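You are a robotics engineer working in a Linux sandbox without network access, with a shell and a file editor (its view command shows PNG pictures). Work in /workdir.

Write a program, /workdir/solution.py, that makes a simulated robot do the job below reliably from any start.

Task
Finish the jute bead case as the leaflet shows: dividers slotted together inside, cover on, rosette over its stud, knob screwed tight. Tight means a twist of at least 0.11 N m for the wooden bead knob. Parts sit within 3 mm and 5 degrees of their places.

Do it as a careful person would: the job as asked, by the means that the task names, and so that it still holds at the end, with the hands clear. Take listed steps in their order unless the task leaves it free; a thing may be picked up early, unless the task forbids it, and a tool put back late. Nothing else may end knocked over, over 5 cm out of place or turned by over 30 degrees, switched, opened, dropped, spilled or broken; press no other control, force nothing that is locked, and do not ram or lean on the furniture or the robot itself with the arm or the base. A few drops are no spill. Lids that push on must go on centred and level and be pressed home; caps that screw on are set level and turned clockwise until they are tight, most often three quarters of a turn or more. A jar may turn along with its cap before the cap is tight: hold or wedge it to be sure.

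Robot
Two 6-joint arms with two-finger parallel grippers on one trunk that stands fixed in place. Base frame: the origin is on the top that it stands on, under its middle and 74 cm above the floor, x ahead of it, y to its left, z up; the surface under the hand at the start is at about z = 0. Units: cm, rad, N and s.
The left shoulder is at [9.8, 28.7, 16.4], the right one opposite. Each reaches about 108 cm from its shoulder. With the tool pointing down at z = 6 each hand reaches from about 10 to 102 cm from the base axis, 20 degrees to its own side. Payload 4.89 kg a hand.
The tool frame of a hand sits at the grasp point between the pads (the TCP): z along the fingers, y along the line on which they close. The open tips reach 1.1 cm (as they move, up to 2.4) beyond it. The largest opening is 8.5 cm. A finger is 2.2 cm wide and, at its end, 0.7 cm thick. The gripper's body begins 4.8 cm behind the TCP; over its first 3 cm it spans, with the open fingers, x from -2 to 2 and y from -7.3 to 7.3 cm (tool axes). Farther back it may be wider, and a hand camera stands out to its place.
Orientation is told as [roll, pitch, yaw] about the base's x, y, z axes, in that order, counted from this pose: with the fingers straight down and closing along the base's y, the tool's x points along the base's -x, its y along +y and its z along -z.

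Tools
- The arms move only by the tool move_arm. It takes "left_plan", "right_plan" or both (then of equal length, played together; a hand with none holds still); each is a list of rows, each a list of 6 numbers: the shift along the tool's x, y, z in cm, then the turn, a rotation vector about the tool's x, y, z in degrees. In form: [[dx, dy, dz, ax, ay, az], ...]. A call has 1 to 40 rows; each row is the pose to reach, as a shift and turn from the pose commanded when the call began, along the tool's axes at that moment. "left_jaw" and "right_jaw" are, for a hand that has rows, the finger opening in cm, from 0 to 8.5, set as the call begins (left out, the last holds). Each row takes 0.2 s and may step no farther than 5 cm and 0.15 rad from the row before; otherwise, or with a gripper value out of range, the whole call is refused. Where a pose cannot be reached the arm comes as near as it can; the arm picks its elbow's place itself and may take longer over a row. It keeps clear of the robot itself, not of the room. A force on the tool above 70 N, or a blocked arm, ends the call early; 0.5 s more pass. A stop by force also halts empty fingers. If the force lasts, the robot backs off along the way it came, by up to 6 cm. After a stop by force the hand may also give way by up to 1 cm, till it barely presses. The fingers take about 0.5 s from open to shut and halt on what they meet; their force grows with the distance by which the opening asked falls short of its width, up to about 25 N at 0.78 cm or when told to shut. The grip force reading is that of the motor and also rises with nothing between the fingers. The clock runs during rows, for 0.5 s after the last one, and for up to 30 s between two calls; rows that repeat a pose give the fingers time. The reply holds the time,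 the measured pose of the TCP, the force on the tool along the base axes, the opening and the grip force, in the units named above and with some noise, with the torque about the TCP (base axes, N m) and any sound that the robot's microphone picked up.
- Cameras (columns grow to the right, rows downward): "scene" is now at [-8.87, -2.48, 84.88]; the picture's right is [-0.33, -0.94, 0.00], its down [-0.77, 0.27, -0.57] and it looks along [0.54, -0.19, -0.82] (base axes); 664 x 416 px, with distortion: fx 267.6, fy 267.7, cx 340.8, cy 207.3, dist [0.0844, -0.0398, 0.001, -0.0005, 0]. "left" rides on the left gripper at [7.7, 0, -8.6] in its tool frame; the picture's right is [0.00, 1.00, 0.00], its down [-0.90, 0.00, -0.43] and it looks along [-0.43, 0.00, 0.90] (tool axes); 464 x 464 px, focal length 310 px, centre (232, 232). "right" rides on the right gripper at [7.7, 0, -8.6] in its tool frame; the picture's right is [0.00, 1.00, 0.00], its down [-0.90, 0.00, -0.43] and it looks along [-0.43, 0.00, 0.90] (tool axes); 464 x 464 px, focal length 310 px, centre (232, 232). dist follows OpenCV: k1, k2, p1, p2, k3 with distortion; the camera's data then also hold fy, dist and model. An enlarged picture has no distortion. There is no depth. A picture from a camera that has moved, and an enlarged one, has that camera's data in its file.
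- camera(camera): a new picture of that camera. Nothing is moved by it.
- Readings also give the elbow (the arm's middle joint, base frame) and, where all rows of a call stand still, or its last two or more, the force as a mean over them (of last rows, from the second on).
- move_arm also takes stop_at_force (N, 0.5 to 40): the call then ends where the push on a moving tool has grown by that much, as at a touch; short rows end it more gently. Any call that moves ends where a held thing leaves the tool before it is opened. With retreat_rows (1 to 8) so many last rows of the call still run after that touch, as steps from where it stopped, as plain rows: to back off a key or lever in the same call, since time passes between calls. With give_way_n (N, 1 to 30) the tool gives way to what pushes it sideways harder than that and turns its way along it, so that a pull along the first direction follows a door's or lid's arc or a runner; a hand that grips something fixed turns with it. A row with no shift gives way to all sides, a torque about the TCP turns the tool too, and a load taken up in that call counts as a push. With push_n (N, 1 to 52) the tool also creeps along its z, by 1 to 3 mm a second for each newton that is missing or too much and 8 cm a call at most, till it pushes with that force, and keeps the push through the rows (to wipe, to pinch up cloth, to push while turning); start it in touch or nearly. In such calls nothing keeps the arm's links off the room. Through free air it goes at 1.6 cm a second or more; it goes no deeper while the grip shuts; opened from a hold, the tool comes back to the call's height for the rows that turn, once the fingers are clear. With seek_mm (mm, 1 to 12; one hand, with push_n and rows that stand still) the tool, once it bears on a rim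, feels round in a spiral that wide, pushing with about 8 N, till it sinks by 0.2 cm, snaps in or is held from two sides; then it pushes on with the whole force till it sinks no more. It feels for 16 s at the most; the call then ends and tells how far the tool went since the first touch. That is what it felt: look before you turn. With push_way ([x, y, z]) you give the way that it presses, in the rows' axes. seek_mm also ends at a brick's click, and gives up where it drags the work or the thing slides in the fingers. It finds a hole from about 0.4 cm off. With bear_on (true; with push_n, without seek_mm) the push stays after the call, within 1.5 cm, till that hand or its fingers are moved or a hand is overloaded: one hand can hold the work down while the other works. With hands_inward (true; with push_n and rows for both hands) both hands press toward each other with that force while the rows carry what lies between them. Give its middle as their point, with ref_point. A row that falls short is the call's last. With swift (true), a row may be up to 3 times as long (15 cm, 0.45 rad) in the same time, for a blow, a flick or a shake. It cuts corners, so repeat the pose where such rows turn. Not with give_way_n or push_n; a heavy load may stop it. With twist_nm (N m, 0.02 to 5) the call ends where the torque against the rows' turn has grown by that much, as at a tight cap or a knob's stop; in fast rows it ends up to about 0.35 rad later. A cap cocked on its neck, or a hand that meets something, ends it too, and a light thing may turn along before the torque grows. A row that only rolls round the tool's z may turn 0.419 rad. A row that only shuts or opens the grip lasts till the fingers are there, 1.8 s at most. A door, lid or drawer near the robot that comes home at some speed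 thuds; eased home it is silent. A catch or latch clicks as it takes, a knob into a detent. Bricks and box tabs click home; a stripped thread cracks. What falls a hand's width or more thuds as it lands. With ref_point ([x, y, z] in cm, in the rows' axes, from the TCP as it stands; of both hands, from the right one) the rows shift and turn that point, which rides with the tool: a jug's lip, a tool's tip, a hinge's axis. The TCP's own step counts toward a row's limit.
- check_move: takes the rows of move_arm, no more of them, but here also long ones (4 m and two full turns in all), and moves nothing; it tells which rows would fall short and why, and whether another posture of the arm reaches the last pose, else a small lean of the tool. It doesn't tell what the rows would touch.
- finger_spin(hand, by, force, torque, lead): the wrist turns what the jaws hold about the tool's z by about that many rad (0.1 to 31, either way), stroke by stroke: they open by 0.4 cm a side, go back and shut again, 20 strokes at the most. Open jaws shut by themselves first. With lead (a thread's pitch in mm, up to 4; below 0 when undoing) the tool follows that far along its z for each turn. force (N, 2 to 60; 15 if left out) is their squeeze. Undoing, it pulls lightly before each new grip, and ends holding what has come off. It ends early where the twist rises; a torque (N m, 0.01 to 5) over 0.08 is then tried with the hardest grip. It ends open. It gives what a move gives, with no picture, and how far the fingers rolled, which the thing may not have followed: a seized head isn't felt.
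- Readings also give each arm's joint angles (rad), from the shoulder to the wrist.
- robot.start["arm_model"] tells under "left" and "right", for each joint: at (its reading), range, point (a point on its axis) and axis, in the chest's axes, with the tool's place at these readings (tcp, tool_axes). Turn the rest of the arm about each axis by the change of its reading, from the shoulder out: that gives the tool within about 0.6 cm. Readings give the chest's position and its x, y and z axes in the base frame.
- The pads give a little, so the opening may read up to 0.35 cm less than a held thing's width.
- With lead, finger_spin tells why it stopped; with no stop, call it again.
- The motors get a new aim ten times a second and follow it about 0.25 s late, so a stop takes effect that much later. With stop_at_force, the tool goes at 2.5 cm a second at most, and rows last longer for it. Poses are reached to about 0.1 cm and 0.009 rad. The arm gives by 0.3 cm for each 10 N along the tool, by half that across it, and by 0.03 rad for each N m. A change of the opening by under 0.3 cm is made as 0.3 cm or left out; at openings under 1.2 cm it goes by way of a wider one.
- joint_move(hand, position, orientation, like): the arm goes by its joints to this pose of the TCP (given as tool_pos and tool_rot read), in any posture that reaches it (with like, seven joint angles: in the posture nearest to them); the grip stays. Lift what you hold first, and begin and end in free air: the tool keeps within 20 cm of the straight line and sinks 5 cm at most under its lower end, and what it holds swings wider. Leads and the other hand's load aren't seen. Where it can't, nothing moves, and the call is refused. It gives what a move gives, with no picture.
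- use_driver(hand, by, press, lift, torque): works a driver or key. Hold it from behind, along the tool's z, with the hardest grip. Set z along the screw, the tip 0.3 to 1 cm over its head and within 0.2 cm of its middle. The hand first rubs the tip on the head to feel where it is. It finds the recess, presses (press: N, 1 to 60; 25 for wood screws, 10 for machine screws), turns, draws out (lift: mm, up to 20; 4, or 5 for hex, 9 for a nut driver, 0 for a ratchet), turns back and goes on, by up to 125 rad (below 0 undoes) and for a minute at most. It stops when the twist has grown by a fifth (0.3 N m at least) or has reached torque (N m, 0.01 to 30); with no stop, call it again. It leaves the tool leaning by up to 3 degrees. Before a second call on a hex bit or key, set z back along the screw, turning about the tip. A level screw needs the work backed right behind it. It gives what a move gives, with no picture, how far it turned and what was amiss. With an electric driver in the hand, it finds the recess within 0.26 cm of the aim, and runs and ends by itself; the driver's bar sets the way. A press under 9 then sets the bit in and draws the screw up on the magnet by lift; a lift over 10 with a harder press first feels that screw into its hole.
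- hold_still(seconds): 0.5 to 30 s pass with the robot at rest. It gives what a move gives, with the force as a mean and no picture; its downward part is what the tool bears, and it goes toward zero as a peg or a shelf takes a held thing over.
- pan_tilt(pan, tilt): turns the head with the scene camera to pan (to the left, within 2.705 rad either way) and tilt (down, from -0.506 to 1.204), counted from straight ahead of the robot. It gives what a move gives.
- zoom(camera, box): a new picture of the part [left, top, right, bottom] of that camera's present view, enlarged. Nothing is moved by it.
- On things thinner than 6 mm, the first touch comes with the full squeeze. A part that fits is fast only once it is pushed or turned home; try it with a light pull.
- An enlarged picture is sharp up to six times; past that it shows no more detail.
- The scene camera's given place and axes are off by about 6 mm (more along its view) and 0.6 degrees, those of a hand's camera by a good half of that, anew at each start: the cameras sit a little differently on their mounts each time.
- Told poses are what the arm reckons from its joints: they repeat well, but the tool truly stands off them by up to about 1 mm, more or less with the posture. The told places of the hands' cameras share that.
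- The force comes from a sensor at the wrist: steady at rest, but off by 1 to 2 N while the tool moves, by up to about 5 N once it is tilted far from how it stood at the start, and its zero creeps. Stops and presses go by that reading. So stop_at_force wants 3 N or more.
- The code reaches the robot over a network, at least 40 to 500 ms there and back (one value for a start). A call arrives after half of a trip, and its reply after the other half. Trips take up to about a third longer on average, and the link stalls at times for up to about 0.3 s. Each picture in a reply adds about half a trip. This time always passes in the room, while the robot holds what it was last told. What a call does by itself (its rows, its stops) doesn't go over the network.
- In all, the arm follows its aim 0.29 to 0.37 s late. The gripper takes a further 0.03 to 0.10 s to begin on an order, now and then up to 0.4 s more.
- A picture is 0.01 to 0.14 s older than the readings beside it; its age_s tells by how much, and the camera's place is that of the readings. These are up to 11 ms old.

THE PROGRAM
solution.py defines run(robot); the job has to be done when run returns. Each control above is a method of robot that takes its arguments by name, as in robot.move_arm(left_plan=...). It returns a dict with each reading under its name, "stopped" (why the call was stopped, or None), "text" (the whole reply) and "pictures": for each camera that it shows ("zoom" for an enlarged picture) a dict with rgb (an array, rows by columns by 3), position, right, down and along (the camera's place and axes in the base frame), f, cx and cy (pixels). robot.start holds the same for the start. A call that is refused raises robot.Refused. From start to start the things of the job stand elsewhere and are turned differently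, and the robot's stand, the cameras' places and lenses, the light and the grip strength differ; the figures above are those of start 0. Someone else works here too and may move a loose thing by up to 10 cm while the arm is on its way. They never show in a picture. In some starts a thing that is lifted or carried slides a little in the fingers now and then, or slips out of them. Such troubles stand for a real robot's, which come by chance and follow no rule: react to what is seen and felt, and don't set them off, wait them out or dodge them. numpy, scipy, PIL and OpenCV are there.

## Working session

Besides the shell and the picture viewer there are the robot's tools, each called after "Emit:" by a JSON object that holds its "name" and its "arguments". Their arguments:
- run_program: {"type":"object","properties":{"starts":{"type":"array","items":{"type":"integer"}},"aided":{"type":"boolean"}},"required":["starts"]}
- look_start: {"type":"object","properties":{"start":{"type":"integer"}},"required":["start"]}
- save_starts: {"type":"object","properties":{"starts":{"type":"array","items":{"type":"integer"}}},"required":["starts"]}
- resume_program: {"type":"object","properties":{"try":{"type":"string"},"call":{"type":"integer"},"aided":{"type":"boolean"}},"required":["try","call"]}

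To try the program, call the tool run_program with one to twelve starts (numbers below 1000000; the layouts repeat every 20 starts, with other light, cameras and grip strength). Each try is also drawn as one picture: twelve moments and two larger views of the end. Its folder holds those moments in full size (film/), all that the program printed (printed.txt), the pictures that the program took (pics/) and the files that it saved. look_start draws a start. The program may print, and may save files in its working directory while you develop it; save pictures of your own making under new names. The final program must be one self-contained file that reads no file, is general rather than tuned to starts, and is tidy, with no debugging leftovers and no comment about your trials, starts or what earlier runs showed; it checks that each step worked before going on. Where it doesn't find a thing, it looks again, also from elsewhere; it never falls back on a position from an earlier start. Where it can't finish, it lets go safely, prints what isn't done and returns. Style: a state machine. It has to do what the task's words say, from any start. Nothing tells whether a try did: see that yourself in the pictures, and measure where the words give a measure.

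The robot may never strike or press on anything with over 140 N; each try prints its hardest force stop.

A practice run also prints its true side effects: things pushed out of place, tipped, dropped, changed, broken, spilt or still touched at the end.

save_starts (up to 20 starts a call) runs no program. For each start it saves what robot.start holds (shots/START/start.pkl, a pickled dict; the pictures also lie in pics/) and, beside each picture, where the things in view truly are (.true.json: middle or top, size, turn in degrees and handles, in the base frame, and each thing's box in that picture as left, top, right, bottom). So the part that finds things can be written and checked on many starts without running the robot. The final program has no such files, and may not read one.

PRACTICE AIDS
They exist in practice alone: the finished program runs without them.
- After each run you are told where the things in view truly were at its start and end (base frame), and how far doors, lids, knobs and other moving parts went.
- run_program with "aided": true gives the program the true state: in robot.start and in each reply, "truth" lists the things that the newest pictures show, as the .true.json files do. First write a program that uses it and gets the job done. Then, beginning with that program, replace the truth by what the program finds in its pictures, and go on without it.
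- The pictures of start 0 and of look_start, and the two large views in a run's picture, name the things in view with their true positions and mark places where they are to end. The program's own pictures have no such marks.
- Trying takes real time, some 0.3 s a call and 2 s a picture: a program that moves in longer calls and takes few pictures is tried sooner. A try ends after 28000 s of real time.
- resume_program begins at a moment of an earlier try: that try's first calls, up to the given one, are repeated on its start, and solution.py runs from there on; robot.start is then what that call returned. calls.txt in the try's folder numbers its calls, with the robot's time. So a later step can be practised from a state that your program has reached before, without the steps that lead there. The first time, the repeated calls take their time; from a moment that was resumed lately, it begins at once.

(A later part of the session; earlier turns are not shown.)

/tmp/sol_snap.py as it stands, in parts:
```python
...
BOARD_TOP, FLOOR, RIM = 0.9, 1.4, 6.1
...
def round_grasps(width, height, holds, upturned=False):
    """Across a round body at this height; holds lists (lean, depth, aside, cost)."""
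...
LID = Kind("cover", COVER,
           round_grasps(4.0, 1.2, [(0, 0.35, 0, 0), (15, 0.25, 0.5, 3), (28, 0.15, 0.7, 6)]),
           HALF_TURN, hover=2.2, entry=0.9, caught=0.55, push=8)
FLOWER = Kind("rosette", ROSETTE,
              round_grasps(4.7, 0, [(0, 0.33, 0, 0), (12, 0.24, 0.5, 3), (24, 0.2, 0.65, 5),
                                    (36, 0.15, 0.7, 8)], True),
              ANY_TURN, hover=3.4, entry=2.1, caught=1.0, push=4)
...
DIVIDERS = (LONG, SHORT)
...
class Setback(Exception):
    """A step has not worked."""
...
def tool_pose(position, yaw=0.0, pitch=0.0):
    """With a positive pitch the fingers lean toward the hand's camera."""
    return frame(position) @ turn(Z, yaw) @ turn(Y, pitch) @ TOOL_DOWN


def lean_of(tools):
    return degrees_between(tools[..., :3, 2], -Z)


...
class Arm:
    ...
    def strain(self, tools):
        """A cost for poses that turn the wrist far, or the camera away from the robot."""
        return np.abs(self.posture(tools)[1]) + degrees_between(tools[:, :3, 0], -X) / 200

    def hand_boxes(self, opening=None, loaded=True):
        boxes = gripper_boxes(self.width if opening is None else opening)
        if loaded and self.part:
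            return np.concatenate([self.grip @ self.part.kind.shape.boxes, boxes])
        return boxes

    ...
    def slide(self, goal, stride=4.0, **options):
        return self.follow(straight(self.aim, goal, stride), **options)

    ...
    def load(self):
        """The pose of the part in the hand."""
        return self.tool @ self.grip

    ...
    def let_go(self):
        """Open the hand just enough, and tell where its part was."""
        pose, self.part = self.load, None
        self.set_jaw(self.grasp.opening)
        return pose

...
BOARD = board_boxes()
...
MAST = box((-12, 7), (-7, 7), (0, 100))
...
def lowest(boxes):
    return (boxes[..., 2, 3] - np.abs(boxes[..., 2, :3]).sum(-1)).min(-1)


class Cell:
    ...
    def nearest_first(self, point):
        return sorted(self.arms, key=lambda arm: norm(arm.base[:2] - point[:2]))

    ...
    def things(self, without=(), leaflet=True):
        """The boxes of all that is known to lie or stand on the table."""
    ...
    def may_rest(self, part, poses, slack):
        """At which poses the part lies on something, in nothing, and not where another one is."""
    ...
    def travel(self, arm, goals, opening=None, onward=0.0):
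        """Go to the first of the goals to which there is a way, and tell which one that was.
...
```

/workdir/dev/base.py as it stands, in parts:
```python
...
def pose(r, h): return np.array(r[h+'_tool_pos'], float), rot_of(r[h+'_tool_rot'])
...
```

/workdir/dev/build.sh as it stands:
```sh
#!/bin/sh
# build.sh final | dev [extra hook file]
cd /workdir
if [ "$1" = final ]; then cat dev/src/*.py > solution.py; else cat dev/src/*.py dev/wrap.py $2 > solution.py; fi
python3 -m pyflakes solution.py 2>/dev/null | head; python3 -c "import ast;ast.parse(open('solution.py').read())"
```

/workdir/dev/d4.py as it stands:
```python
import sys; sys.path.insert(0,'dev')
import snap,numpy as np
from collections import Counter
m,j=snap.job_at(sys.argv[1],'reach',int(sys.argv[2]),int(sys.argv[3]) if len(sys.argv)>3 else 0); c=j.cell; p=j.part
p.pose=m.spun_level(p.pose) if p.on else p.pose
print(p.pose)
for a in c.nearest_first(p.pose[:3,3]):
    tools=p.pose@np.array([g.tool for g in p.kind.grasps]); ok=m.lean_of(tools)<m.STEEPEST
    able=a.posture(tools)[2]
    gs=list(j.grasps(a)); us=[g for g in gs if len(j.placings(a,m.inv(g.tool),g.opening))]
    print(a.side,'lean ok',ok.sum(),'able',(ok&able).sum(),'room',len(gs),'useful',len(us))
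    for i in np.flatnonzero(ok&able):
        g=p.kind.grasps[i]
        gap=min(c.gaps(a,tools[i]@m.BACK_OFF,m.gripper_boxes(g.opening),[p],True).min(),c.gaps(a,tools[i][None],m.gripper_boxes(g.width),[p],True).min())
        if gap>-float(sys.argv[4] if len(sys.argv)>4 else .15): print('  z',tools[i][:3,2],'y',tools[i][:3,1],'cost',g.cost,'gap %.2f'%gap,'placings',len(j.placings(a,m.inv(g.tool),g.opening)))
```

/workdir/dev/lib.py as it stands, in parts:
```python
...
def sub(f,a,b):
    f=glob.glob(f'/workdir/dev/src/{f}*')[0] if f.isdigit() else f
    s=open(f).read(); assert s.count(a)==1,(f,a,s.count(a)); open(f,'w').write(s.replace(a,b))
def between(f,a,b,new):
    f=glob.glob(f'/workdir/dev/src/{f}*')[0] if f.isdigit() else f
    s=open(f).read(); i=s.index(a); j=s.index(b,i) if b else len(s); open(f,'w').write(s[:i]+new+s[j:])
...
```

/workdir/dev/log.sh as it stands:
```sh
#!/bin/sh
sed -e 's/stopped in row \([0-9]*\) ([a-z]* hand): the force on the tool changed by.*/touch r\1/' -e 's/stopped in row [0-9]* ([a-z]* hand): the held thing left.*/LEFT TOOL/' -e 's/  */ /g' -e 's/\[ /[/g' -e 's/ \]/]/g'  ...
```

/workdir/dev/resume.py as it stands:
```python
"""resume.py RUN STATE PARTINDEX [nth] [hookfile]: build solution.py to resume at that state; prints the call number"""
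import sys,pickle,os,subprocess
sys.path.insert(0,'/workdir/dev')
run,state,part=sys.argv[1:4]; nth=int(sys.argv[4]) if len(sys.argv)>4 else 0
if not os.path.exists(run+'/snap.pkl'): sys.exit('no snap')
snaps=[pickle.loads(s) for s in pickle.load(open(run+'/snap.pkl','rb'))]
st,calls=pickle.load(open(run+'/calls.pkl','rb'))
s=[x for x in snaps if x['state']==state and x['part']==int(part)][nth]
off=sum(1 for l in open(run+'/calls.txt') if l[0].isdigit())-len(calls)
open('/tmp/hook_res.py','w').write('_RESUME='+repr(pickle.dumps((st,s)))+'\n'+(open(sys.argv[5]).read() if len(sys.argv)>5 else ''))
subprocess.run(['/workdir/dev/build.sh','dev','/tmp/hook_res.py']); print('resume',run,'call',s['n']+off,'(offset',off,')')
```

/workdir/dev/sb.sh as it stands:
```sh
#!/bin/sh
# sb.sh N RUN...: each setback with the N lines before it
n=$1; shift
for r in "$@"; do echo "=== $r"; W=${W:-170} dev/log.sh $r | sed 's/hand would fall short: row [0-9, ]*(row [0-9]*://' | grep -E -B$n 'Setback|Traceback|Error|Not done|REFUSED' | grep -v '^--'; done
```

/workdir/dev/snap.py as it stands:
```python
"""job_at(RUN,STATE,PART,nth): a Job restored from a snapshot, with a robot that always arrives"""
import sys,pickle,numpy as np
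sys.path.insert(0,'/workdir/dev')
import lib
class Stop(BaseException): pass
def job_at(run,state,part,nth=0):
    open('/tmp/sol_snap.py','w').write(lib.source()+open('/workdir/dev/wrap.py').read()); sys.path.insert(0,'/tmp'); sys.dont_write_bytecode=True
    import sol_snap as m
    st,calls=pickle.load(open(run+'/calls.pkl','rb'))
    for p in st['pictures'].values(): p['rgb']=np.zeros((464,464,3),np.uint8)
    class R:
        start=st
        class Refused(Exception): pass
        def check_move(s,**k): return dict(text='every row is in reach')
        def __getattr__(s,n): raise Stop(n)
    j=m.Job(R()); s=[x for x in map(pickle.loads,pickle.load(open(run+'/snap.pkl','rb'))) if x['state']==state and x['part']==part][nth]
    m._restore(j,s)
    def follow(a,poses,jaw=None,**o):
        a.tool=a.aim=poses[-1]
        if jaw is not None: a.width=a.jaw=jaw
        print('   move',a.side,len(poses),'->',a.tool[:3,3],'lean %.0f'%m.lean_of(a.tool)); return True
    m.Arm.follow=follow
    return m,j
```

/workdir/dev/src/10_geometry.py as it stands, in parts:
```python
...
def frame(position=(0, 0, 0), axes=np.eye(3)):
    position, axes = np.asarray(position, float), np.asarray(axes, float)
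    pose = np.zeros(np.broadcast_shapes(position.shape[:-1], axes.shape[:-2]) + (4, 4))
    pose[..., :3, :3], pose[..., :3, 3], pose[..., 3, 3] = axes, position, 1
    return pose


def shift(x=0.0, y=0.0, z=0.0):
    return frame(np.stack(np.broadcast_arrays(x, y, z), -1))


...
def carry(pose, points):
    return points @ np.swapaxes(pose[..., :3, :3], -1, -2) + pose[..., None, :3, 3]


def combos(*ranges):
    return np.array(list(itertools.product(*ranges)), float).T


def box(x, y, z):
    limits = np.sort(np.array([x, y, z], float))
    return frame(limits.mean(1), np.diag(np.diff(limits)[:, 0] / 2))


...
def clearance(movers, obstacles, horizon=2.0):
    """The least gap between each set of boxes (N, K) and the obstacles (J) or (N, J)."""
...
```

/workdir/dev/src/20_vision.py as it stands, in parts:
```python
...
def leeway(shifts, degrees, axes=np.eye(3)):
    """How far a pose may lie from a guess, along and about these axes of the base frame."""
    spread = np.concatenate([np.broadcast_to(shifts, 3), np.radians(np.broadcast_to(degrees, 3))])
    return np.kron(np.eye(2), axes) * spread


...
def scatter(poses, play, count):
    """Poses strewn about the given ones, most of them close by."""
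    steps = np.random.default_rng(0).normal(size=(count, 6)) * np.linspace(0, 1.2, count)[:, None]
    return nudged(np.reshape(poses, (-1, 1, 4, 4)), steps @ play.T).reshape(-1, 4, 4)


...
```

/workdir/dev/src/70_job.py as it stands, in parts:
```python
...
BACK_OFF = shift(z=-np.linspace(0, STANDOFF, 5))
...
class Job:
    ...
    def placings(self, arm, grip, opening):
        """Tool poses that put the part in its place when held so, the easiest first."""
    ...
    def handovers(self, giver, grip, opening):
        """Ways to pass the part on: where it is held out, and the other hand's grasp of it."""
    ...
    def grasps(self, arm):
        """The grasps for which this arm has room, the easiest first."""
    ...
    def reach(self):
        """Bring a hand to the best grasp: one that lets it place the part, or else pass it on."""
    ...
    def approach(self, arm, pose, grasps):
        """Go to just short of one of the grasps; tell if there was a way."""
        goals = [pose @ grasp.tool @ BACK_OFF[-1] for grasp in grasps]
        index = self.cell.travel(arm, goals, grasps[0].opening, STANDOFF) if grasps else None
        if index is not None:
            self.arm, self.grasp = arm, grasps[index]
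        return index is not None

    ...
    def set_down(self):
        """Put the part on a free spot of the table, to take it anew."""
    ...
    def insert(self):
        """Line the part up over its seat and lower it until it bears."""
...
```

```bash
cd /workdir && python3 - <<'E'
import sys; sys.path.insert(0,'dev')
from lib import sub,between
sub('30','''            round_grasps(2.4, 0, [(0, 0.65, 0, 0), (15, 0.6, 0, 2), (30, 0.55, 0.2, 3),
                                  (45, 0.5, 0.3, 4), (60, 0.45, 0.3, 7)], True),''','''            round_grasps(2.4, 0, [(0, 0.65, 0, 0), (15, 0.6, 0, 2), (30, 0.55, 0.2, 3),
                                  (45, 0.5, 0.3, 4), (45, 0.5, -0.3, 4), (60, 0.5, -0.3, 6),
                                  (85, 0.6, 0, 9)], True),''')
sub('50','''    def gaps(self''','''    def open_spots(self, near):
        """Places on the table or the board to put a part; the most open and nearest come first."""
        x, y = combos(range(16, 48, 4), range(-40, 41, 4))
        on_board = carry(inv(self.board), np.stack([x, y, 0 * x], 1))
        off_edge = (np.abs(on_board) - np.diag(BOARD[0])[:3])[:, :2].max(1)
        spots = shift(x, y, BOARD_TOP * (off_edge < 0))
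        around = np.concatenate([self.things()[2:], self.stands, [MAST]])
        room = clearance(spots[:, None] @ box((-1, 1), (-1, 1), (0, 2)), around, 9)
        merit = np.minimum(room, np.abs(off_edge) + 3) - norm(spots[:, :3, 3] - near, axis=1) / 15
        return spots[np.argsort(-merit)]

    def gaps(self''')
sub('50','''        stands = [shift(*each.base[:2]) @ box((-7, 7), (-7, 7), (0, 23)) for each in self.arms]
        found = [clearance(hand, np.concatenate(room + [stands])),''','''        found = [clearance(hand, np.concatenate(room + [self.stands])),''')
sub('50','''        self.board = self.leaflet = None
        self.parts''','''        self.stands = np.array([shift(*arm.base[:2]) @ box((-7, 7), (-7, 7), (0, 23))
                                for arm in self.arms])
        self.board = self.leaflet = None
        self.parts''')
sub('30','''

HALF_TURN, ANY_TURN =''','''
    def tilt(self, poses):
        """How many degrees the part is from lying the right way up."""
        upward = poses[..., 2, 1 if self in DIVIDERS else 2]
        return np.degrees(np.arccos(np.clip(upward if self in (LID, FLOWER) else abs(upward), -1, 1)))


HALF_TURN, ANY_TURN =''')
between('70','    def reach(self','    def approach(self','''    def reach(self):
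        """Bring a hand to a grasp that lets it place the part, or pass it on, or at least shift it."""
        cell, part = self.cell, self.part
        arms = cell.nearest_first(part.pose[:3, 3])
        tests = ((lambda *hold: len(self.placings(*hold)), 40),
                 (lambda *hold: next(self.handovers(*hold), None), 3))
        for (test, count), arm in itertools.product(tests, arms):
            useful = (grasp for grasp in self.grasps(arm)
                      if test(arm, inv(grasp.tool), grasp.opening))
            if self.approach(arm, part.pose, list(itertools.islice(useful, count))):
                return self.close
        for arm in arms:
            from_above = sorted(self.grasps(arm), key=lambda grasp: round(grasp.tool[2, 2], 2))
            if self.approach(arm, part.pose, from_above[:20]):
                return self.close
        raise Setback(f"no hand can get at the {part.kind.name}")

''')
between('70','    def set_down(self','    # ---- putting','''    def set_down(self):
        """Put the part on an open spot, as near the right way up as can be, to take it anew."""
        cell, part, arm = self.cell, self.part, self.holder
        self.setbacks[part] += 1
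        boxes = arm.hand_boxes()
        tools = tool_pose((0, 0, 0), *combos(range(-180, 180, 30), range(-80, 81, 10)))
        centred = frame(-(tools @ arm.grip)[:, :3, 3]) @ tools
        raised = shift(z=2 - lowest(centred[:, None] @ boxes)) @ centred
        tools = np.concatenate(cell.open_spots(arm.tool[:3, 3])[:6, None] @ raised)
        tools = tools[cell.gaps(arm, tools, alone=True) > 1]
        tools = tools[np.argsort(part.kind.tilt(tools @ arm.grip) / 10 + lean_of(tools) / 30
                                 + arm.strain(tools))]
        if cell.travel(arm, tools[:36:3]) is None:
            raise Setback(f"there is no way to a spot for the {part.kind.name}")
        arm.slide(shift(z=-2.4) @ arm.aim, 0.4, stop_at_force=3)
        part.pose = arm.let_go()
        arm.slide(shift(z=2) @ arm.aim @ BACK_OFF[-1], 2.0)
        return self.give_up if self.spent else self.find

''')
E
python3 dev/d4.py runs/018_start2 7 0 0.0 | head -30; python3 dev/resume.py runs/018_start0 insert 7
```

```text
[[  0.02   0.07  -1.    19.05]
 [ -0.     1.     0.07 -29.55]
 [  1.    -0.     0.02   1.11]
 [  0.     0.     0.     1.  ]]
right lean ok 144 able 70 room 2 useful 2
  z [-0.72  0.05 -0.69] y [ 0.07  1.   -0.  ] cost 4 gap 0.18 placings 18
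  z [-0.52  0.03 -0.86] y [ 0.07  1.   -0.  ] cost 6 gap 0.27 placings 10
left lean ok 144 able 122 room 8 useful 4
  z [-0.72  0.05 -0.69] y [ 0.07  1.   -0.  ] cost 4 gap 0.18 placings 17
  z [-0.52  0.03 -0.86] y [ 0.07  1.   -0.  ] cost 6 gap 0.27 placings 13
  z [ 0.07 -0.   -1.  ] y [ 0.07  1.   -0.  ] cost 9 gap 0.43 placings 0
  z [-0.11  0.01 -0.99] y [ 0.07  1.   -0.  ] cost 9 gap 0.39 placings 0
  z [-0.72  0.05 -0.69] y [-0.07 -1.   -0.  ] cost 4 gap 0.18 placings 19
  z [-0.52  0.03 -0.86] y [-0.07 -1.   -0.  ] cost 6 gap 0.27 placings 15
  z [-0.11  0.01 -0.99] y [-0.07 -1.   -0.  ] cost 9 gap 0.39 placings 0
  z [ 0.07 -0.   -1.  ] y [-0.07 -1.   -0.  ] cost 9 gap 0.43 placings 0
resume runs/018_start0 call 249 (offset 0 )
```

Emit:
{"name": "resume_program", "arguments": {"try": "runs/018_start0", "call": 249, "aided": true}}

```text
start 0: the program ran to its end; ended at 620 s after 27 calls; force stops 0; side effects: none; picture: runs/019_start0/film.png
truly, at the start (base frame, cm): long card divider middle [32.5, 14.0, 2.8], turned 0.0 degrees; long card divider middle [32.5, 19.5, 2.8], turned 0.0 degrees; short card divider middle [32.5, 25.0, 2.8], turned 0.0 degrees; short card divider middle [32.5, 30.5, 2.8], turned 0.0 degrees; short card divider middle [32.5, 36.0, 2.8], turned 0.0 degrees; bead case cover middle [37.9, -20.2, 3.2], turned -102.0 degrees; pierced rosette middle [22.3, -39.0, 1.2], turned 59.0 degrees; wooden bead knob middle [44.6, -36.6, 1.4], turned -9.0 degrees; bead case leaflet middle [59.7, 2.4, 13.3], turned -90.0 degrees; jute bead case middle [32.5, 0.5, 3.5], turned -90.0 degrees; project board middle [32.5, 0.5, 1.4], turned -90.0 degrees
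truly, at the end (base frame, cm): long card divider middle [30.8, 0.5, 3.3], turned -91.0 degrees; short card divider middle [32.5, -3.3, 3.3], turned 0.0 degrees; short card divider middle [32.5, 0.5, 3.3], turned 1.0 degrees; short card divider middle [32.5, 4.3, 3.3], turned 1.0 degrees; bead case cover middle [32.5, 0.5, 7.7], turned -90.0 degrees; pierced rosette middle [32.4, 0.5, 8.3], turned 29.0 degrees; wooden bead knob middle [32.5, 0.5, 9.8], turned -49.0 degrees; light switch rocker middle [73.5, -52.0, 45.3], turned to 7.0 degrees (shut -7.0, open 7.0)
truly, parts that move: window handle turns from 0 (shut) to 90 (open) degrees: 0 at the start, 0 to 0 on the way, 0 at the end; light switch rocker turns from -7 (shut) to 7 (open) degrees: 7 at the start, 7 to 7 on the way, 7 at the end
setbacks 0 | The bead case is finished.
```

```bash
cd /workdir && W=330 dev/log.sh runs/019_start0; python3 - <<'E'
import pickle
st,c=pickle.load(open('/workdir/runs/019_start0/calls.pkl','rb'))
for n,k,r in c:
    if 'seek_mm' in k: print(r['text'][-500:])
E
dev/build.sh dev
```

```text
[insert]  #4 right [32.52, 0.55, 12.76] F [0.4, -0.2, 0.5] w 2.28 touch r9
 #5 right [32.46, 0.61, 12.17] F [0.2, 0.8, 1.3] w 2.28 stopped in row 2 (right hand): it sank and bears again, or is held from two sides; the commanded pose is now the measured one the right tool went since the first touch: [-0.05, 0.06, -0.56] | stopped in row 2 (right hand): it sank and bears again, or is held from two sides;
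[release] [check]  #9 f0 check knob x2 sup 0.71 [51 39]/[67 59] sc 59 [32.39 0.61 10.47] tilt 0.3 yaw 29.8 ERR [-0.11 0.01 0.07] T 0 yaw 17
[screw]  #15 finger_spin left [32.49, 0.52, 11.92] F [-0.4, 0.5, 0.5] w 3.6 fingers rolled: 19.024 | strokes: 7
 #16 finger_spin left [32.53, 0.52, 11.71] F [-0.3, 0.0, -0.1] w 3.6 fingers rolled: 15.708 | strokes: 6
 #17 finger_spin left [32.53, 0.47, 11.7] F [-0.2, 0.6, -0.3] w 3.64 the twist at the wrist rose to the torque asked for fingers rolled: 3.159 | strokes: 4 | stopped: the twist at the wrist rose to the torque asked for
 #25 f1 spot [46, 19, 15, 7, 1, -2] knob x2 sup 0.63 [36 38]/[59 59] sc 46 [32.48 0.55 9.88] tilt 0.6 yaw 93.2 ERR [-0.02 0.05 0.08] T 0 yaw -49
The knob has been tightened to 0.16 N m.
The knob is seen 0.8 mm and 0.6 degrees from its place.
[finish] The bead case is finished.
force: 20.6
right_joint angles: [0.744, 0.143, 0.0, 2.025, 2.159, 1.567, 0.482]
right_elbow: [10.01, -37.4, 58.51]
right joints allow a turn about the tool's z of: [2.443, -3.491]
the right tool went since the first touch: [-0.05, 0.06, -0.56]
chest position: [-0.0, -0.0, 16.42]
chest axes: [[1.0, 0.0, 0.0], [0.0, 1.0, 0.0], [0.0, 0.0, 1.0]]
head pan, tilt: [-0.335, 0.96]
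stopped in row 2 (right hand): it sank and bears again, or is held from two sides; the commanded pose is now the measured one
```

Emit:
{"name": "run_program", "arguments": {"starts": [2,4,5,6], "aided": true}}

```text
start 2: the program ran to its end; ended at 588 s after 338 calls; force stops 0; side effects: none; picture: runs/020_start2/film.png
truly, at the start (base frame, cm): long card divider middle [32.5, 9.0, 2.8], turned 0.0 degrees; long card divider middle [32.5, 14.5, 2.8], turned 0.0 degrees; short card divider middle [32.5, 20.0, 2.8], turned 0.0 degrees; short card divider middle [32.5, 25.5, 2.8], turned 0.0 degrees; short card divider middle [32.5, 31.0, 2.8], turned 0.0 degrees; bead case cover middle [32.5, -26.0, 3.2], turned -90.0 degrees; pierced rosette middle [21.3, -38.6, 1.3], turned -51.0 degrees; wooden bead knob middle [19.1, -29.5, 1.1], turned 86.0 degrees; bead case leaflet middle [59.3, -6.5, 13.3], turned -100.0 degrees; jute bead case middle [32.5, -4.5, 3.5], turned -90.0 degrees
truly, at the end (base frame, cm): long card divider middle [34.1, -4.6, 3.3], turned -90.0 degrees; long card divider middle [30.7, -4.5, 3.3], turned -90.0 degrees; short card divider middle [32.5, -8.3, 3.3], turned 0.0 degrees; short card divider middle [32.4, -4.5, 3.3], turned -1.0 degrees; short card divider middle [32.4, -0.7, 3.3], turned -1.0 degrees; bead case cover middle [32.5, -4.5, 7.7], turned -90.0 degrees; pierced rosette middle [15.4, -46.7, 0.5], turned -42.0 degrees; jute bead case middle [32.4, -4.5, 3.5], turned -90.0 degrees; bead case leaflet middle [59.3, -6.5, 13.3], turned -100.0 degrees
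setbacks 5 | Not done: rosette, knob.

start 4: the program ran to its end; ended at 263 s after 154 calls; force stops 0; side effects: none; picture: runs/020_start4/film.png
truly, at the start (base frame, cm): long card divider middle [27.5, 19.0, 2.8], turned 0.0 degrees; long card divider middle [27.5, 24.5, 2.8], turned 0.0 degrees; short card divider middle [27.5, 30.0, 2.8], turned 0.0 degrees; short card divider middle [27.5, 35.5, 2.8], turned 0.0 degrees; short card divider middle [27.5, 41.0, 2.8], turned 0.0 degrees; bead case cover middle [31.4, -15.3, 3.2], turned 2.0 degrees; pierced rosette middle [17.1, -29.6, 1.4], turned -71.0 degrees; wooden bead knob middle [35.8, -29.2, 1.9], turned 99.0 degrees; bead case leaflet middle [51.4, 6.7, 13.3], turned -90.0 degrees; jute bead case middle [27.5, 5.5, 3.5], turned -90.0 degrees; project board middle [27.5, 5.5, 1.4], turned -90.0 degrees
truly, at the end (base frame, cm): long card divider middle [28.4, -40.2, 2.9], turned -30.0 degrees; long card divider middle [27.5, 24.5, 2.8], turned 0.0 degrees; short card divider middle [27.5, 30.0, 2.8], turned 0.0 degrees; short card divider middle [27.5, 35.5, 2.8], turned 0.0 degrees; short card divider middle [27.5, 41.0, 2.8], turned 0.0 degrees; bead case cover middle [31.4, -15.3, 3.2], turned 2.0 degrees; pierced rosette middle [17.1, -29.6, 1.4], turned -71.0 degrees; wooden bead knob middle [35.8, -29.2, 1.9], turned 99.0 degrees; jute bead case middle [29.2, -38.7, 3.2], turned 150.0 degrees; light switch rocker middle [68.5, -47.0, 45.3], turned to 7.0 degrees (shut -7.0, open 7.0); bead case leaflet middle [51.4, 6.7, 13.3], turned -90.0 degrees; project board middle [27.5, 5.5, 1.4], turned -90.0 degrees
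truly, parts that move: light switch rocker turns from -7 (shut) to 7 (open) degrees: 7 at the start, 7 to 7 on the way, 7 at the end
setbacks 5 | Not done: long divider, long divider, short divider, short divider, short divider, cover, rosette, knob.

start 5: the program ran to its end; ended at 630 s after 421 calls; force stops 0; side effects: none; picture: runs/020_start5/film.png
truly, at the start (base frame, cm): long card divider middle [32.5, 14.0, 2.8], turned 0.0 degrees; long card divider middle [32.5, 19.5, 2.8], turned 0.0 degrees; short card divider middle [32.5, 25.0, 2.8], turned 0.0 degrees; short card divider middle [32.5, 30.5, 2.8], turned 0.0 degrees; short card divider middle [32.5, 36.0, 2.8], turned 0.0 degrees; bead case cover middle [32.5, -21.0, 3.2], turned -90.0 degrees; pierced rosette middle [21.6, -36.2, 1.4], turned -119.0 degrees; wooden bead knob middle [42.5, -22.4, 1.9], turned 145.0 degrees; bead case leaflet middle [59.0, -10.1, 13.3], turned -88.0 degrees; jute bead case middle [32.5, 0.5, 3.5], turned -90.0 degrees; project board middle [32.5, 0.5, 1.4], turned -90.0 degrees
truly, at the end (base frame, cm): long card divider middle [34.3, 0.5, 3.3], turned -90.0 degrees; long card divider middle [30.9, 0.6, 3.3], turned -90.0 degrees; short card divider middle [32.5, -3.2, 3.3], turned 0.0 degrees; short card divider middle [32.6, 0.6, 3.3], turned -1.0 degrees; short card divider middle [32.6, 4.4, 3.3], turned 0.0 degrees; bead case cover middle [32.6, 0.6, 7.7], turned -90.0 degrees; pierced rosette middle [32.7, 0.6, 8.4], turned -95.0 degrees; wooden bead knob middle [35.3, -20.3, 2.0], turned -89.0 degrees; bead case leaflet middle [59.0, -10.1, 13.3], turned -88.0 degrees
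setbacks 6 | Not done: knob.

start 6: the program ran to its end; ended at 500 s after 325 calls; force stops 0; side effects: none; picture: runs/020_start6/film.png
truly, at the start (base frame, cm): long card divider middle [32.5, 4.0, 2.8], turned 0.0 degrees; long card divider middle [32.5, 9.5, 2.8], turned 0.0 degrees; short card divider middle [32.5, 15.0, 2.8], turned 0.0 degrees; short card divider middle [32.5, 20.5, 2.8], turned 0.0 degrees; short card divider middle [32.5, 26.0, 2.8], turned 0.0 degrees; bead case cover middle [36.8, -28.8, 3.2], turned -45.0 degrees; pierced rosette middle [22.6, -36.5, 1.4], turned -91.0 degrees; wooden bead knob middle [42.9, -46.8, 1.9], turned -156.0 degrees; bead case leaflet middle [59.8, -5.0, 13.3], turned -89.0 degrees; jute bead case middle [32.5, -9.5, 3.5], turned -90.0 degrees
truly, at the end (base frame, cm): long card divider middle [34.2, -9.5, 3.3], turned -90.0 degrees; long card divider middle [30.8, -9.5, 3.3], turned -90.0 degrees; short card divider middle [32.5, -13.2, 3.3], turned -1.0 degrees; short card divider middle [32.5, 20.5, 2.8], turned 0.0 degrees; short card divider middle [32.5, 26.0, 2.8], turned 0.0 degrees; bead case cover middle [36.8, -28.8, 3.2], turned -45.0 degrees; pierced rosette middle [22.6, -36.5, 1.4], turned -90.0 degrees; wooden bead knob middle [42.9, -46.8, 1.9], turned -156.0 degrees; jute bead case middle [32.5, -9.5, 3.5], turned -90.0 degrees; project board middle [32.5, -9.5, 1.4], turned -90.0 degrees
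setbacks 5 | Not done: short divider, short divider, cover, rosette, knob.
```

```bash
cd /workdir && W=200 dev/log.sh runs/020_start4 | head -40
```

```text
[survey]  #12 f0 level jute x1 sup 0.65 [86]/[133] sc 58 [27.41 5.23 3.56] tilt 0.0 yaw 90.1 ERR [-0.09 -0.27 0.06] T 0 yaw -90
 #12 f1 level jute x1 sup 0.47 [65]/[137] sc 37 [31.19 -15.93 3.48] tilt 0.0 yaw 2.8 ERR [3.69 -21.43 -0.02] T 0 yaw -90
 #12 f2 level leaflet x2 sup 0.66 [29 23]/[44 34] sc 37 [51.37 6.62 13.3] tilt 0.0 yaw 0.2 ERR [-0.03 -0.08 0.] T 0 yaw -90
[calibrate]  mount 4 [0.05 0.1 -0.12] [0.07 0.01 0.02] board [27.52 5.48 3.49] tilt 0.0 yaw 90.4 ERR [0.02 -0.02 -0.01] T 0 yaw -90
 mount 4 [0.04 -0.07 0.29] [-0.22 0.21 0.13] board [27.65 5.53 3.49] tilt 0.0 yaw 90.1 ERR [0.15 0.03 -0.01] T 0 yaw -90
[take_stock]  #40 f3 level cover x2 sup 0.55 [22 152]/[62 253] sc 110 [31.38 -15.37 3.17] tilt 0.0 yaw 2.8 ERR [-0.02 -0.07 -0.03] T 0 yaw 2
 #40 f4 spot [133, 116, 69, 62, 42, 36] cover x2 sup 0.70 [25 165]/[59 213] sc 134 [31.4 -15.38 0.93] tilt 179.1 yaw -177.3 ERR [-0. -0.08 -2.27] T 0 yaw 2
 #40 f5 spot [36, 33, 32, 26, 25, 18] rosette x2 sup 0.63 [0 50]/[0 80] sc 36 [17.31 -29.74 1.83] tilt 11.1 yaw -2.1 ERR [0.21 -0.14 0.43] T 0 yaw -71
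 #40 f6 spot [34, 29, 29, 27] knob x2 sup 0.76 [0 44]/[0 58] sc 34 [35.99 -29.39 1.58] tilt 174.0 yaw -98.0 ERR [0.19 -0.19 -0.32] T 0 yaw 99
[find]  #46 f7 spot [57, 5, -5] long x2 sup 0.64 [43 44]/[68 67] sc 57 [27.56 19.03 2.83] tilt 0.2 yaw -179.9 ERR [0.06 0.03 0.03] T 0 yaw 0
[reach] [close]  #49 f8 close long x1 sup 0.83 [29]/[35] sc 21 [27.57 19.04 2.83] tilt 0.2 yaw -179.9 ERR [0.07 0.04 0.03] T 0 yaw 0
[carry_over]  #55 left [29.28, 5.48, 11.48] F [-0.1, 0.3, -0.9] w 0.0 LEFT TOOL
Setback: the long divider slipped out of the left hand
[note_drop] [search]  #66 f9 spot [104, 64, 61, 48, 39, 33] long x3 sup 0.62 [55 47 49]/[92 73 77] sc 104 [27.15 7.09 4.13] tilt 93.3 yaw 103.4 ERR [0.05 -0.01 0.03] T 94 yaw -77
 #72 f10 spot [87] long x2 sup 0.69 [66 58]/[89 92] sc 88 [27.14 7.12 4.15] tilt 93.4 yaw 103.5 ERR [0.04 0.02 0.05] T 94 yaw -77
[reach] [close]  #75 f11 close long x1 sup 0.69 [59]/[87] sc 42 [27.17 7.05 4.16] tilt 93.3 yaw 103.2 ERR [0.07 -0.05 0.06] T 94 yaw -77
 #79 left [27.17, 6.66, 10.62] F [-0.5, -0.4, -1.2] w 2.8 LEFT TOOL
Setback: the long divider slipped out of the left hand
[note_drop] [search]  #90 f12 spot [106, 67, 67, 53] long x3 sup 0.54 [53 50 61]/[105 92 106] sc 107 [27.4 7.1 4.14] tilt 94.8 yaw 103.2 ERR [0.1 -0. 0.04] T 94 yaw -77
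 #96 f13 spot [72] long x2 sup 0.55 [48 67]/[103 105] sc 73 [27.38 7.08 4.17] tilt 95.9 yaw 103.2 ERR [0.08 -0.02 0.07] T 94 yaw -77
[reach] [close]  #99 f14 close long x1 sup 0.71 [61]/[87] sc 44 [27.41 7.08 4.18] tilt 95.8 yaw 103.2 ERR [0.11 -0.02 0.08] T 94 yaw -77
[carry_over] [hand_over] [close]  #109 f15 close long x2 sup 0.64 [41 32]/[54 62] sc 50 [22.02 0.01 13.99] tilt 46.0 yaw 176.5 ERR [0.12 0.01 -0.01] T 46 yaw -4
[carry_over] [align]  #123 f17 measure long x2 sup 0.68 [19 39]/[23 61] sc 40 [29.29 5.4 8.46] tilt 1.8 yaw -89.4 ERR [-0.01 -0. -0.04] T 3 yaw 90
[insert]  #127 right [29.21, 11.87, 6.95] F [1.0, 1.5, 0.9] w 0.29 touch r19
 #128 right [29.23, 11.89, 6.9] F [0.4, 0.8, 0.6] w 0.29 touch r4
Setback: the long divider stuck 0.6 cm over its seat
[carry_over] [hand_over] [close]  #137 f18 close long x2 sup 0.40 [42 4]/[68 50] UNSEEN sc 23 [22.09 0.16 13.97] tilt 2.2 yaw 134.8 ERR [0.09 0.06 -0.03] T 1 yaw -45
Setback: the long divider is no longer where it was seen
[carry_over] [hand_over] [close]  #145 f19 close long x2 sup 0.44 [40 12]/[68 50] UNSEEN sc 28 [22.16 0.05 13.96] tilt 1.9 yaw 134.8 ERR [0.06 0.05 -0.04] T 1 yaw -45
Setback: the long divider is no longer where it was seen
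[give_up] [set_down]  #148 right [32.8, -42.75, 9.21] F [-0.2, 0.1, 0.2] w 0.29 touch r4
[give_up] [finish] Not done: long divider, long divider, short divider, short divider, short divider, cover, rosette, knob.
```

View /workdir/runs/020_start4/film.png

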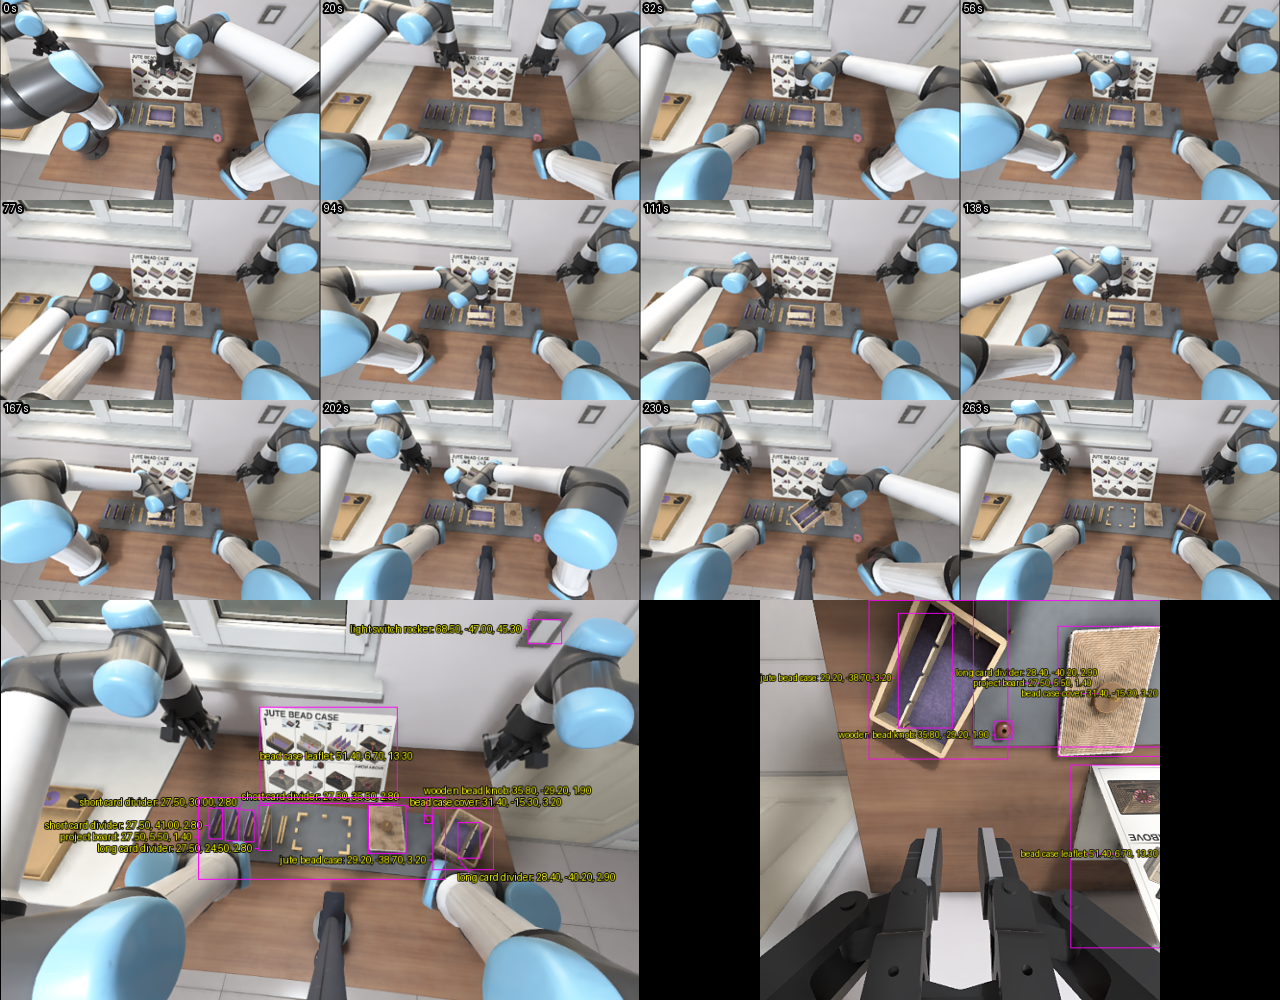

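```bash
cd /workdir && W=160 dev/sb.sh 4 runs/020_start2 runs/020_start6 | cut -c1-160 | head -70
```

```text
=== runs/020_start2
 #235 check right  the arm would meet the robot's body; short by 0.4
 #236 check right  the arm would meet the robot's body; short 
 #237 check right  the arm would meet the robot's body; shor
 #238 check right  the arm would meet the robot's body; short by
Setback: no hand can get at the rosette
 #259 check right  the arm would meet the robot's body; short by 0.5
 #260 check right  the arm would meet the robot's body; short 
 #261 check right  the arm would meet the robot's body; shor
 #262 check right  the arm would meet the robot's body; short by
Setback: no hand can get at the rosette
 #285 check right  the arm would meet the robot's body; 
 #286 check right  the arm would meet the robot's bo
 #287 check right  the arm would meet the robot's body; short by
 #288 check right  the arm would meet the robot's body; short by 1.5
Setback: no hand can get at the rosette
 #315 check right  the arm would meet the robot's body; 
 #316 check right  the arm would meet the robot's bo
 #317 check right  the arm would meet the robot's body; short by
 #318 check right  the arm would meet the robot's body; short by 1.4 cm 
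Setback: no hand can get at the rosette
 #335 check right  the arm would meet the robot's body; short by 0.4
 #336 check right  the arm would meet the robot's body; short 
 #337 check right  the arm would meet the robot's body; shor
 #338 check right  the arm would meet the robot's body; short by
Setback: no hand can get at the rosette
[give_up] [finish] Not done: rosette, knob.
=== runs/020_start6
 #170 f29 spot [41, 39, 36, 36, 35, 32] short x3 sup 0.54 [32 19 16]/[44 41 39] sc 42 [32.52 21.15 6.54] tilt 160.7 yaw 180.0 ERR [0.02 0.65 3.74] T 0 yaw 0
 #176 f30 spot [19, 19, 18, 18, 18, 17] short x2 sup 0.35 [17 26]/[67 55] UNSEEN sc 19 [32.35 21.71 6.86] tilt 30.6 yaw 180.0 ERR [-0.15 1.21 4.06] T 0 yaw 0
 #180 f31 spot [25, 24, 24, 23, 23, 22] short x2 sup 0.41 [25 21]/[53 61] sc 25 [31.53 21.67 6.68] tilt 153.1 yaw -180.0 ERR [-0.97 1.17 3.88] T 0 yaw 0
[reach] [close]  #183 f32 close short x1 sup 0.36 [8]/[23] sc 4 [31.53 21.56 6.69] tilt 153.1 yaw 179.9 ERR [-0.97 1.06 3.89] T 0 yaw 0
Setback: the fingers did not get hold of the short divider
 #215 f36 spot [20, 17, 16, 15, 12, 11] short x2 sup 0.36 [20 22]/[62 57] UNSEEN sc 21 [32.82 20.86 6.52] tilt 169.3 yaw 179.7 ERR [0.32 0.36 3.72] T 0 yaw 0
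 #224 f37 spot [38, 34, 31, 30, 26, 24] short x3 sup 0.38 [16 29 32]/[67 70 63] UNSEEN sc 39 [32.81 18.85 4.83] tilt 89.9 yaw 0.0 ERR [0.31 -1.65 2.03] T 0 yaw 
 #230 f38 spot [32, 20, 20, 19, 19, 18] short x2 sup 0.41 [29 30]/[67 75] sc 32 [32.3 18.85 4.78] tilt 87.5 yaw 0.0 ERR [-0.2 -1.65 1.98] T 0 yaw 0
[reach] [close]  #233 f39 close short x1 sup 0.23 [14]/[59] UNSEEN sc 4 [32.29 18.71 4.78] tilt 87.5 yaw 0.0 ERR [-0.21 -1.79 1.98] T 0 yaw 0
Setback: the short divider is no longer where it was seen
 #258 f43 spot [20, 18, 18, 16, 14, 13] short x2 sup 0.33 [19 24]/[68 63] UNSEEN sc 20 [32.85 11.53 3.66] tilt 149.2 yaw -0.3 ERR [0.35 -8.97 0.86] T 0 yaw 0
 #267 f44 spot [39, 36, 35, 34, 34, 33] short x3 sup 0.50 [39 20 9]/[57 43 36] sc 39 [32.57 4.73 3.54] tilt 46.0 yaw -0.6 ERR [0.07 -15.77 0.74] T 0 yaw 0
 #273 f45 spot [28, 28, 18, 16, 15, 14] short x2 sup 0.47 [31 18]/[48 57] sc 29 [31.96 4.14 3.63] tilt 154.5 yaw 0.1 ERR [-0.54 -16.36 0.83] T 0 yaw 0
[reach] [close]  #276 f46 close short x1 sup 0.57 [27]/[47] sc 18 [31.96 4.11 3.63] tilt 154.6 yaw 0.1 ERR [-0.54 -16.39 0.83] T 0 yaw 0
Setback: the fingers did not get hold of the short divider
[find]  #287 f47 spot [21, 18, 16, 16, 14, 14] short x2 sup 0.36 [14 29]/[53 69] UNSEEN sc 21 [32.82 4.62 3.8] tilt 161.7 yaw -0.0 ERR [0.32 -15.88 1.] T 0 yaw 
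[search]  #296 f48 spot [52, 43, 39, 33, 32, 32] short x3 sup 0.44 [38 35 22]/[80 73 61] sc 52 [32.56 -3.87 5.87] tilt 87.2 yaw -0.3 ERR [0.06 9.33 2.57] T 0 ya
 #302 f49 spot [39, 30, 25, 22, -3] short x2 sup 0.46 [21 48]/[67 82] sc 40 [32.43 -3.87 6.16] tilt 95.0 yaw -0.3 ERR [-0.07 9.33 2.86] T 0 yaw -1
[reach] Setback: no hand can get at the short divider
[find]  #306 f50 spot [35, 30, 23, 17, 9, 7] short x2 sup 0.43 [50 17]/[82 74] UNSEEN sc 36 [32.43 -3.86 6.16] tilt 92.0 yaw -0.1 ERR [-0.07 9.34 2.86] T 0 yaw 
[search]  #315 f51 spot [76, 68, 59, 56, 54, 52] short x3 sup 0.59 [38 52 29]/[66 75 62] sc 76 [32.55 -15.05 5.85] tilt 85.4 yaw 179.8 ERR [0.05 -1.85 2.55] T 0
 #321 f52 spot [37, 37, 28, 28, 24, 23] short x2 sup 0.48 [33 35]/[73 69] sc 38 [32.41 -15.09 5.74] tilt 98.0 yaw 179.5 ERR [-0.09 -1.89 2.44] T 0 yaw -1
[reach] Setback: no hand can get at the short divider
[give_up] [finish] Not done: short divider, short divider, cover, rosette, knob.
```

```bash
cd /workdir && W=160 dev/sb.sh 4 runs/020_start5 | head -36
```

```text
=== runs/020_start5
[reach] [close]  #87 f15 close long x1 sup 0.66 [41]/[62] sc 28 [36.2 19.46 2.79] tilt 0.5 yaw -0.1 ERR [3.7 -0.04 -0.01] T 0 yaw 0
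[carry_over] [align]  #96 f17 measure long x2 sup 0.43 [19 24]/[32 67] sc 24 [30.76 0.49 8.84] tilt 0.3 yaw -89.9 ERR [-0.04 -3.71 0.04] T 0 yaw -90
[insert]  #98 left [30.77, 0.42, 10.65] F [-0.2, -1.0, 0.6] w 0.3 touch r5
 #99 left [30.75, 0.52, 11.62] F [-0.1, 0.0, -0.4] w 0.0 LEFT TOOL
Setback: the long divider slipped out of the left hand
 #359 f59 spot [14, 7, 6, 3, 2, 0] knob x2 sup 0.43 [17 11]/[29 37] sc 15 [39.3 -18.66 1.95] tilt 78.3 yaw 21.2 ERR [0.1 -0.26 0.05] T 0 yaw 150
[reach] [close]  #362 f60 close knob x1 sup 0.47 [31]/[67] sc 14 [39.23 -18.49 1.95] tilt 78.3 yaw 117.0 ERR [0.03 -0.09 0.05] T 0 yaw 150
[carry_over] [align]  #373 f61 measure stud x1 sup 0.74 [32]/[44] sc 22 [32.42 0.54 7.7] tilt 0.0 yaw 90.0 ERR [-0.08 0.04 -0.] T 0 yaw -90
 #373 f62 measure knob x2 sup 0.35 [33 8]/[58 58] UNSEEN sc 17 [34.23 2.32 12.45] tilt 19.8 yaw -135.3 ERR [0.33 0.42 0.05] T 77 yaw -62
Setback: the knob is not seen in the hand
 #382 f63 measure stud x1 sup 0.77 [34]/[44] sc 23 [32.43 0.54 7.7] tilt 0.0 yaw 90.0 ERR [-0.07 0.04 0.] T 0 yaw -90
 #382 f64 measure knob x2 sup 0.39 [22 13]/[54 39] sc 16 [33.92 1.91 12.38] tilt 1.1 yaw -135.2 ERR [0.02 0.01 0.08] T 77 yaw -62
[insert]  #384 right [31.4, -0.5, 12.35] F [0.6, -0.2, 1.8] w 2.29 touch r8
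 #385 right [31.07, 0.27, 12.0] F [0.0, -0.3, 4.7] w 2.29 the right tool went since the first touch: [-0.34, 0.82, -0.32]
Setback: the knob stuck 0.6 cm over its seat
[carry_over] [align]  #393 f65 measure stud x1 sup 0.66 [29]/[44] sc 19 [32.52 0.55 7.71] tilt 0.0 yaw 90.0 ERR [-0.08 -0.05 0.01] T 0 yaw -90
 #393 f66 measure knob x2 sup 0.41 [34 12]/[59 55] UNSEEN sc 21 [34.47 2.54 12.18] tilt 29.9 yaw -134.3 ERR [0.47 0.54 -0.02] T 78 yaw -61
Setback: the knob is not seen in the hand
 #399 check left  joint 6 at its end (1 is at the shoulder); short b
 #400 check left  joint 6 at its end (1 is at the shoulder); sho
 #405 f67 measure stud x1 sup 0.59 [26]/[44] sc 16 [32.51 0.55 7.71] tilt 0.0 yaw 90.0 ERR [-0.09 -0.05 0.01] T 0 yaw -90
 #405 f68 measure knob x2 sup 0.34 [22 12]/[51 47] UNSEEN sc 13 [34.18 2.17 12.07] tilt 11.4 yaw -135.3 ERR [0.18 0.17 -0.23] T 78 yaw -61
Setback: the knob is not seen in the hand
[carry_over] [align]  #412 f69 measure stud x1 sup 0.60 [26]/[44] sc 16 [32.52 0.56 7.71] tilt 0.0 yaw 90.0 ERR [-0.08 -0.04 0.01] T 0 yaw -90
 #412 f70 measure knob x2 sup 0.36 [33 8]/[59 56] UNSEEN sc 16 [34.46 2.51 12.3] tilt 25.7 yaw -135.2 ERR [0.46 0.51 0.] T 78 yaw -61
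Setback: the knob is not seen in the hand
[give_up] [set_down]  #415 right [34.87, -19.96, 3.93] F [0.8, 0.9, 1.4] w 2.29 touch r6
[give_up] [finish] Not done: knob.
```

```bash
cd /workdir && W=175 dev/log.sh runs/020_start6 | sed -n '/f21 /,/f29 /p' | head -20; echo ======; W=175 dev/log.sh runs/020_start5 | sed -n '/f12 /,/f15 /p'; echo ...;  W=175 dev/log.sh runs/020_start5 | sed -n '/f55 /,/f59 /p'
```

```text
[release] [check]  #117 f21 check short x2 sup 0.66 [32 19]/[41 36] sc 35 [32.56 -13.25 3.35] tilt 0.4 yaw 179.4 ERR [0.06 -0.05 0.05] T 0 yaw -1
The short divider is seen 0.7 mm and 0.7 degrees from its place.
[find]  #123 f22 spot [] short x2 None
[search]  #132 f23 spot [37, 32, 32, 31, 27, 25] short x3 sup 0.44 [27 32 10]/[59 75 23] sc 38 [32.39 7.85 2.07] tilt 84.4 yaw 180.0 ERR [-0.11 -12.65 -0.73] T 0 yaw 0
 #138 f24 spot [16, 13, 12, 12, 6, 1] short x2 sup 0.29 [26 16]/[74 71] UNSEEN sc 16 [32.43 7.41 1.81] tilt 82.0 yaw -179.9 ERR [-0.07 -13.09 -0.99] T 0 yaw 0
 #142 f25 spot [18, 18, 12, 12, 11, 11] short x2 sup 0.32 [30 13]/[74 62] UNSEEN sc 18 [32.75 6.79 1.84] tilt 85.4 yaw 0.0 ERR [0.25 -13.71 -0.96] T 0 yaw 0
 #151 f26 spot [32, 32, 31, 31, 30, 30] short x3 sup 0.42 [32 25 5]/[53 48 45] UNSEEN sc 33 [31.76 20.21 7.03] tilt 8.6 yaw -179.9 ERR [-0.74 -0.29 4.23] T 0 yaw 0
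 #157 f27 spot [15, 15, 14, 14, 14, 14] short x2 sup 0.31 [21 18]/[64 64] UNSEEN sc 16 [32.13 20.11 6.29] tilt 168.6 yaw 178.8 ERR [-0.37 -0.39 3.49] T 0 yaw 0
 #161 f28 spot [21, 21, 20, 20, 20, 19] short x2 sup 0.34 [22 24]/[66 67] UNSEEN sc 22 [32.29 19.79 6.46] tilt 165.8 yaw 178.8 ERR [-0.21 -0.71 3.66] T 0 yaw 0
 #170 f29 spot [41, 39, 36, 36, 35, 32] short x3 sup 0.54 [32 19 16]/[44 41 39] sc 42 [32.52 21.15 6.54] tilt 160.7 yaw 180.0 ERR [0.02 0.65 3.74] T 0 yaw 0
======
[find]  #69 f12 spot [] long x2 None
[search]  #78 f13 spot [44, 43, 42, 42, 42, 41] long x3 sup 0.44 [32 25 25]/[66 46 74] sc 45 [36.18 19.17 3.26] tilt 16.0 yaw -0.1 ERR [3.68 -0.33 0.46] T 0 yaw 0
 #84 f14 spot [38, 32, 27, 19, 8] long x2 sup 0.47 [30 34]/[60 77] sc 38 [36.2 19.48 2.79] tilt 0.5 yaw -0.0 ERR [3.7 -0.02 -0.01] T 0 yaw 0
[reach] [close]  #87 f15 close long x1 sup 0.66 [41]/[62] sc 28 [36.2 19.46 2.79] tilt 0.5 yaw -0.1 ERR [3.7 -0.04 -0.01] T 0 yaw 0
...
 #328 f55 spot [17, 13, 12, 10, 9, 7] knob x3 sup 0.30 [12 28 3]/[63 66 11] UNSEEN sc 17 [30.51 1.27 10.04] tilt 142.9 yaw 23.6 ERR [-11.99 23.67 8.14] T 0 yaw 145
 #334 f56 spot [8, 5, 3, 0, 0, 0] knob x2 sup 0.25 [9 24]/[66 66] UNSEEN sc 8 [30.9 -0.17 10.24] tilt 91.2 yaw -26.5 ERR [-11.6 22.23 8.34] T 0 yaw 145
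 #349 f57 spot [63, 37] knob x3 sup 0.54 [41 32 19]/[66 66 38] sc 64 [42.54 -22.44 1.99] tilt 163.2 yaw -86.9 ERR [0.04 -0.04 0.09] T 0 yaw 145
 #355 f58 spot [22, 7, -4] knob x2 sup 0.40 [44 3]/[59 59] UNSEEN sc 22 [42.64 -22.19 1.54] tilt 176.7 yaw -86.5 ERR [3.44 -3.79 -0.36] T 0 yaw 150
 #359 f59 spot [14, 7, 6, 3, 2, 0] knob x2 sup 0.43 [17 11]/[29 37] sc 15 [39.3 -18.66 1.95] tilt 78.3 yaw 21.2 ERR [0.1 -0.26 0.05] T 0 yaw 150
```

```bash
cd /workdir && cat > dev/d5.py <<'E'
import sys; sys.path.insert(0,'dev')
import snap,numpy as np
m,j=snap.job_at('runs/020_start6','find',3); c=j.cell; p=j.part
print([q.pose[:3,3] for q in c.parts if q.pose is not None])
print(c.may_rest(p,p.pose[None],0.5), c.may_rest(p,m.scatter(p.pose,m.leeway(.4,4),600),.5).mean())
E
python3 dev/d5.py; timeout 500 python3 dev/replay.py runs/020_start6 22 23 >/dev/null
```

```text
[array([34.21, -9.46,  3.31]), array([30.81, -9.46,  3.31]), array([ 32.51, -13.26,   3.3 ]), array([32.51, 20.54,  2.83]), array([32.51, 26.04,  2.83]), array([ 36.84, -28.7 ,   2.58]), array([ 22.7 , -36.22,   2.07]), array([30.17, 20.55,  3.62])]
[False] 0.021666666666666667
```

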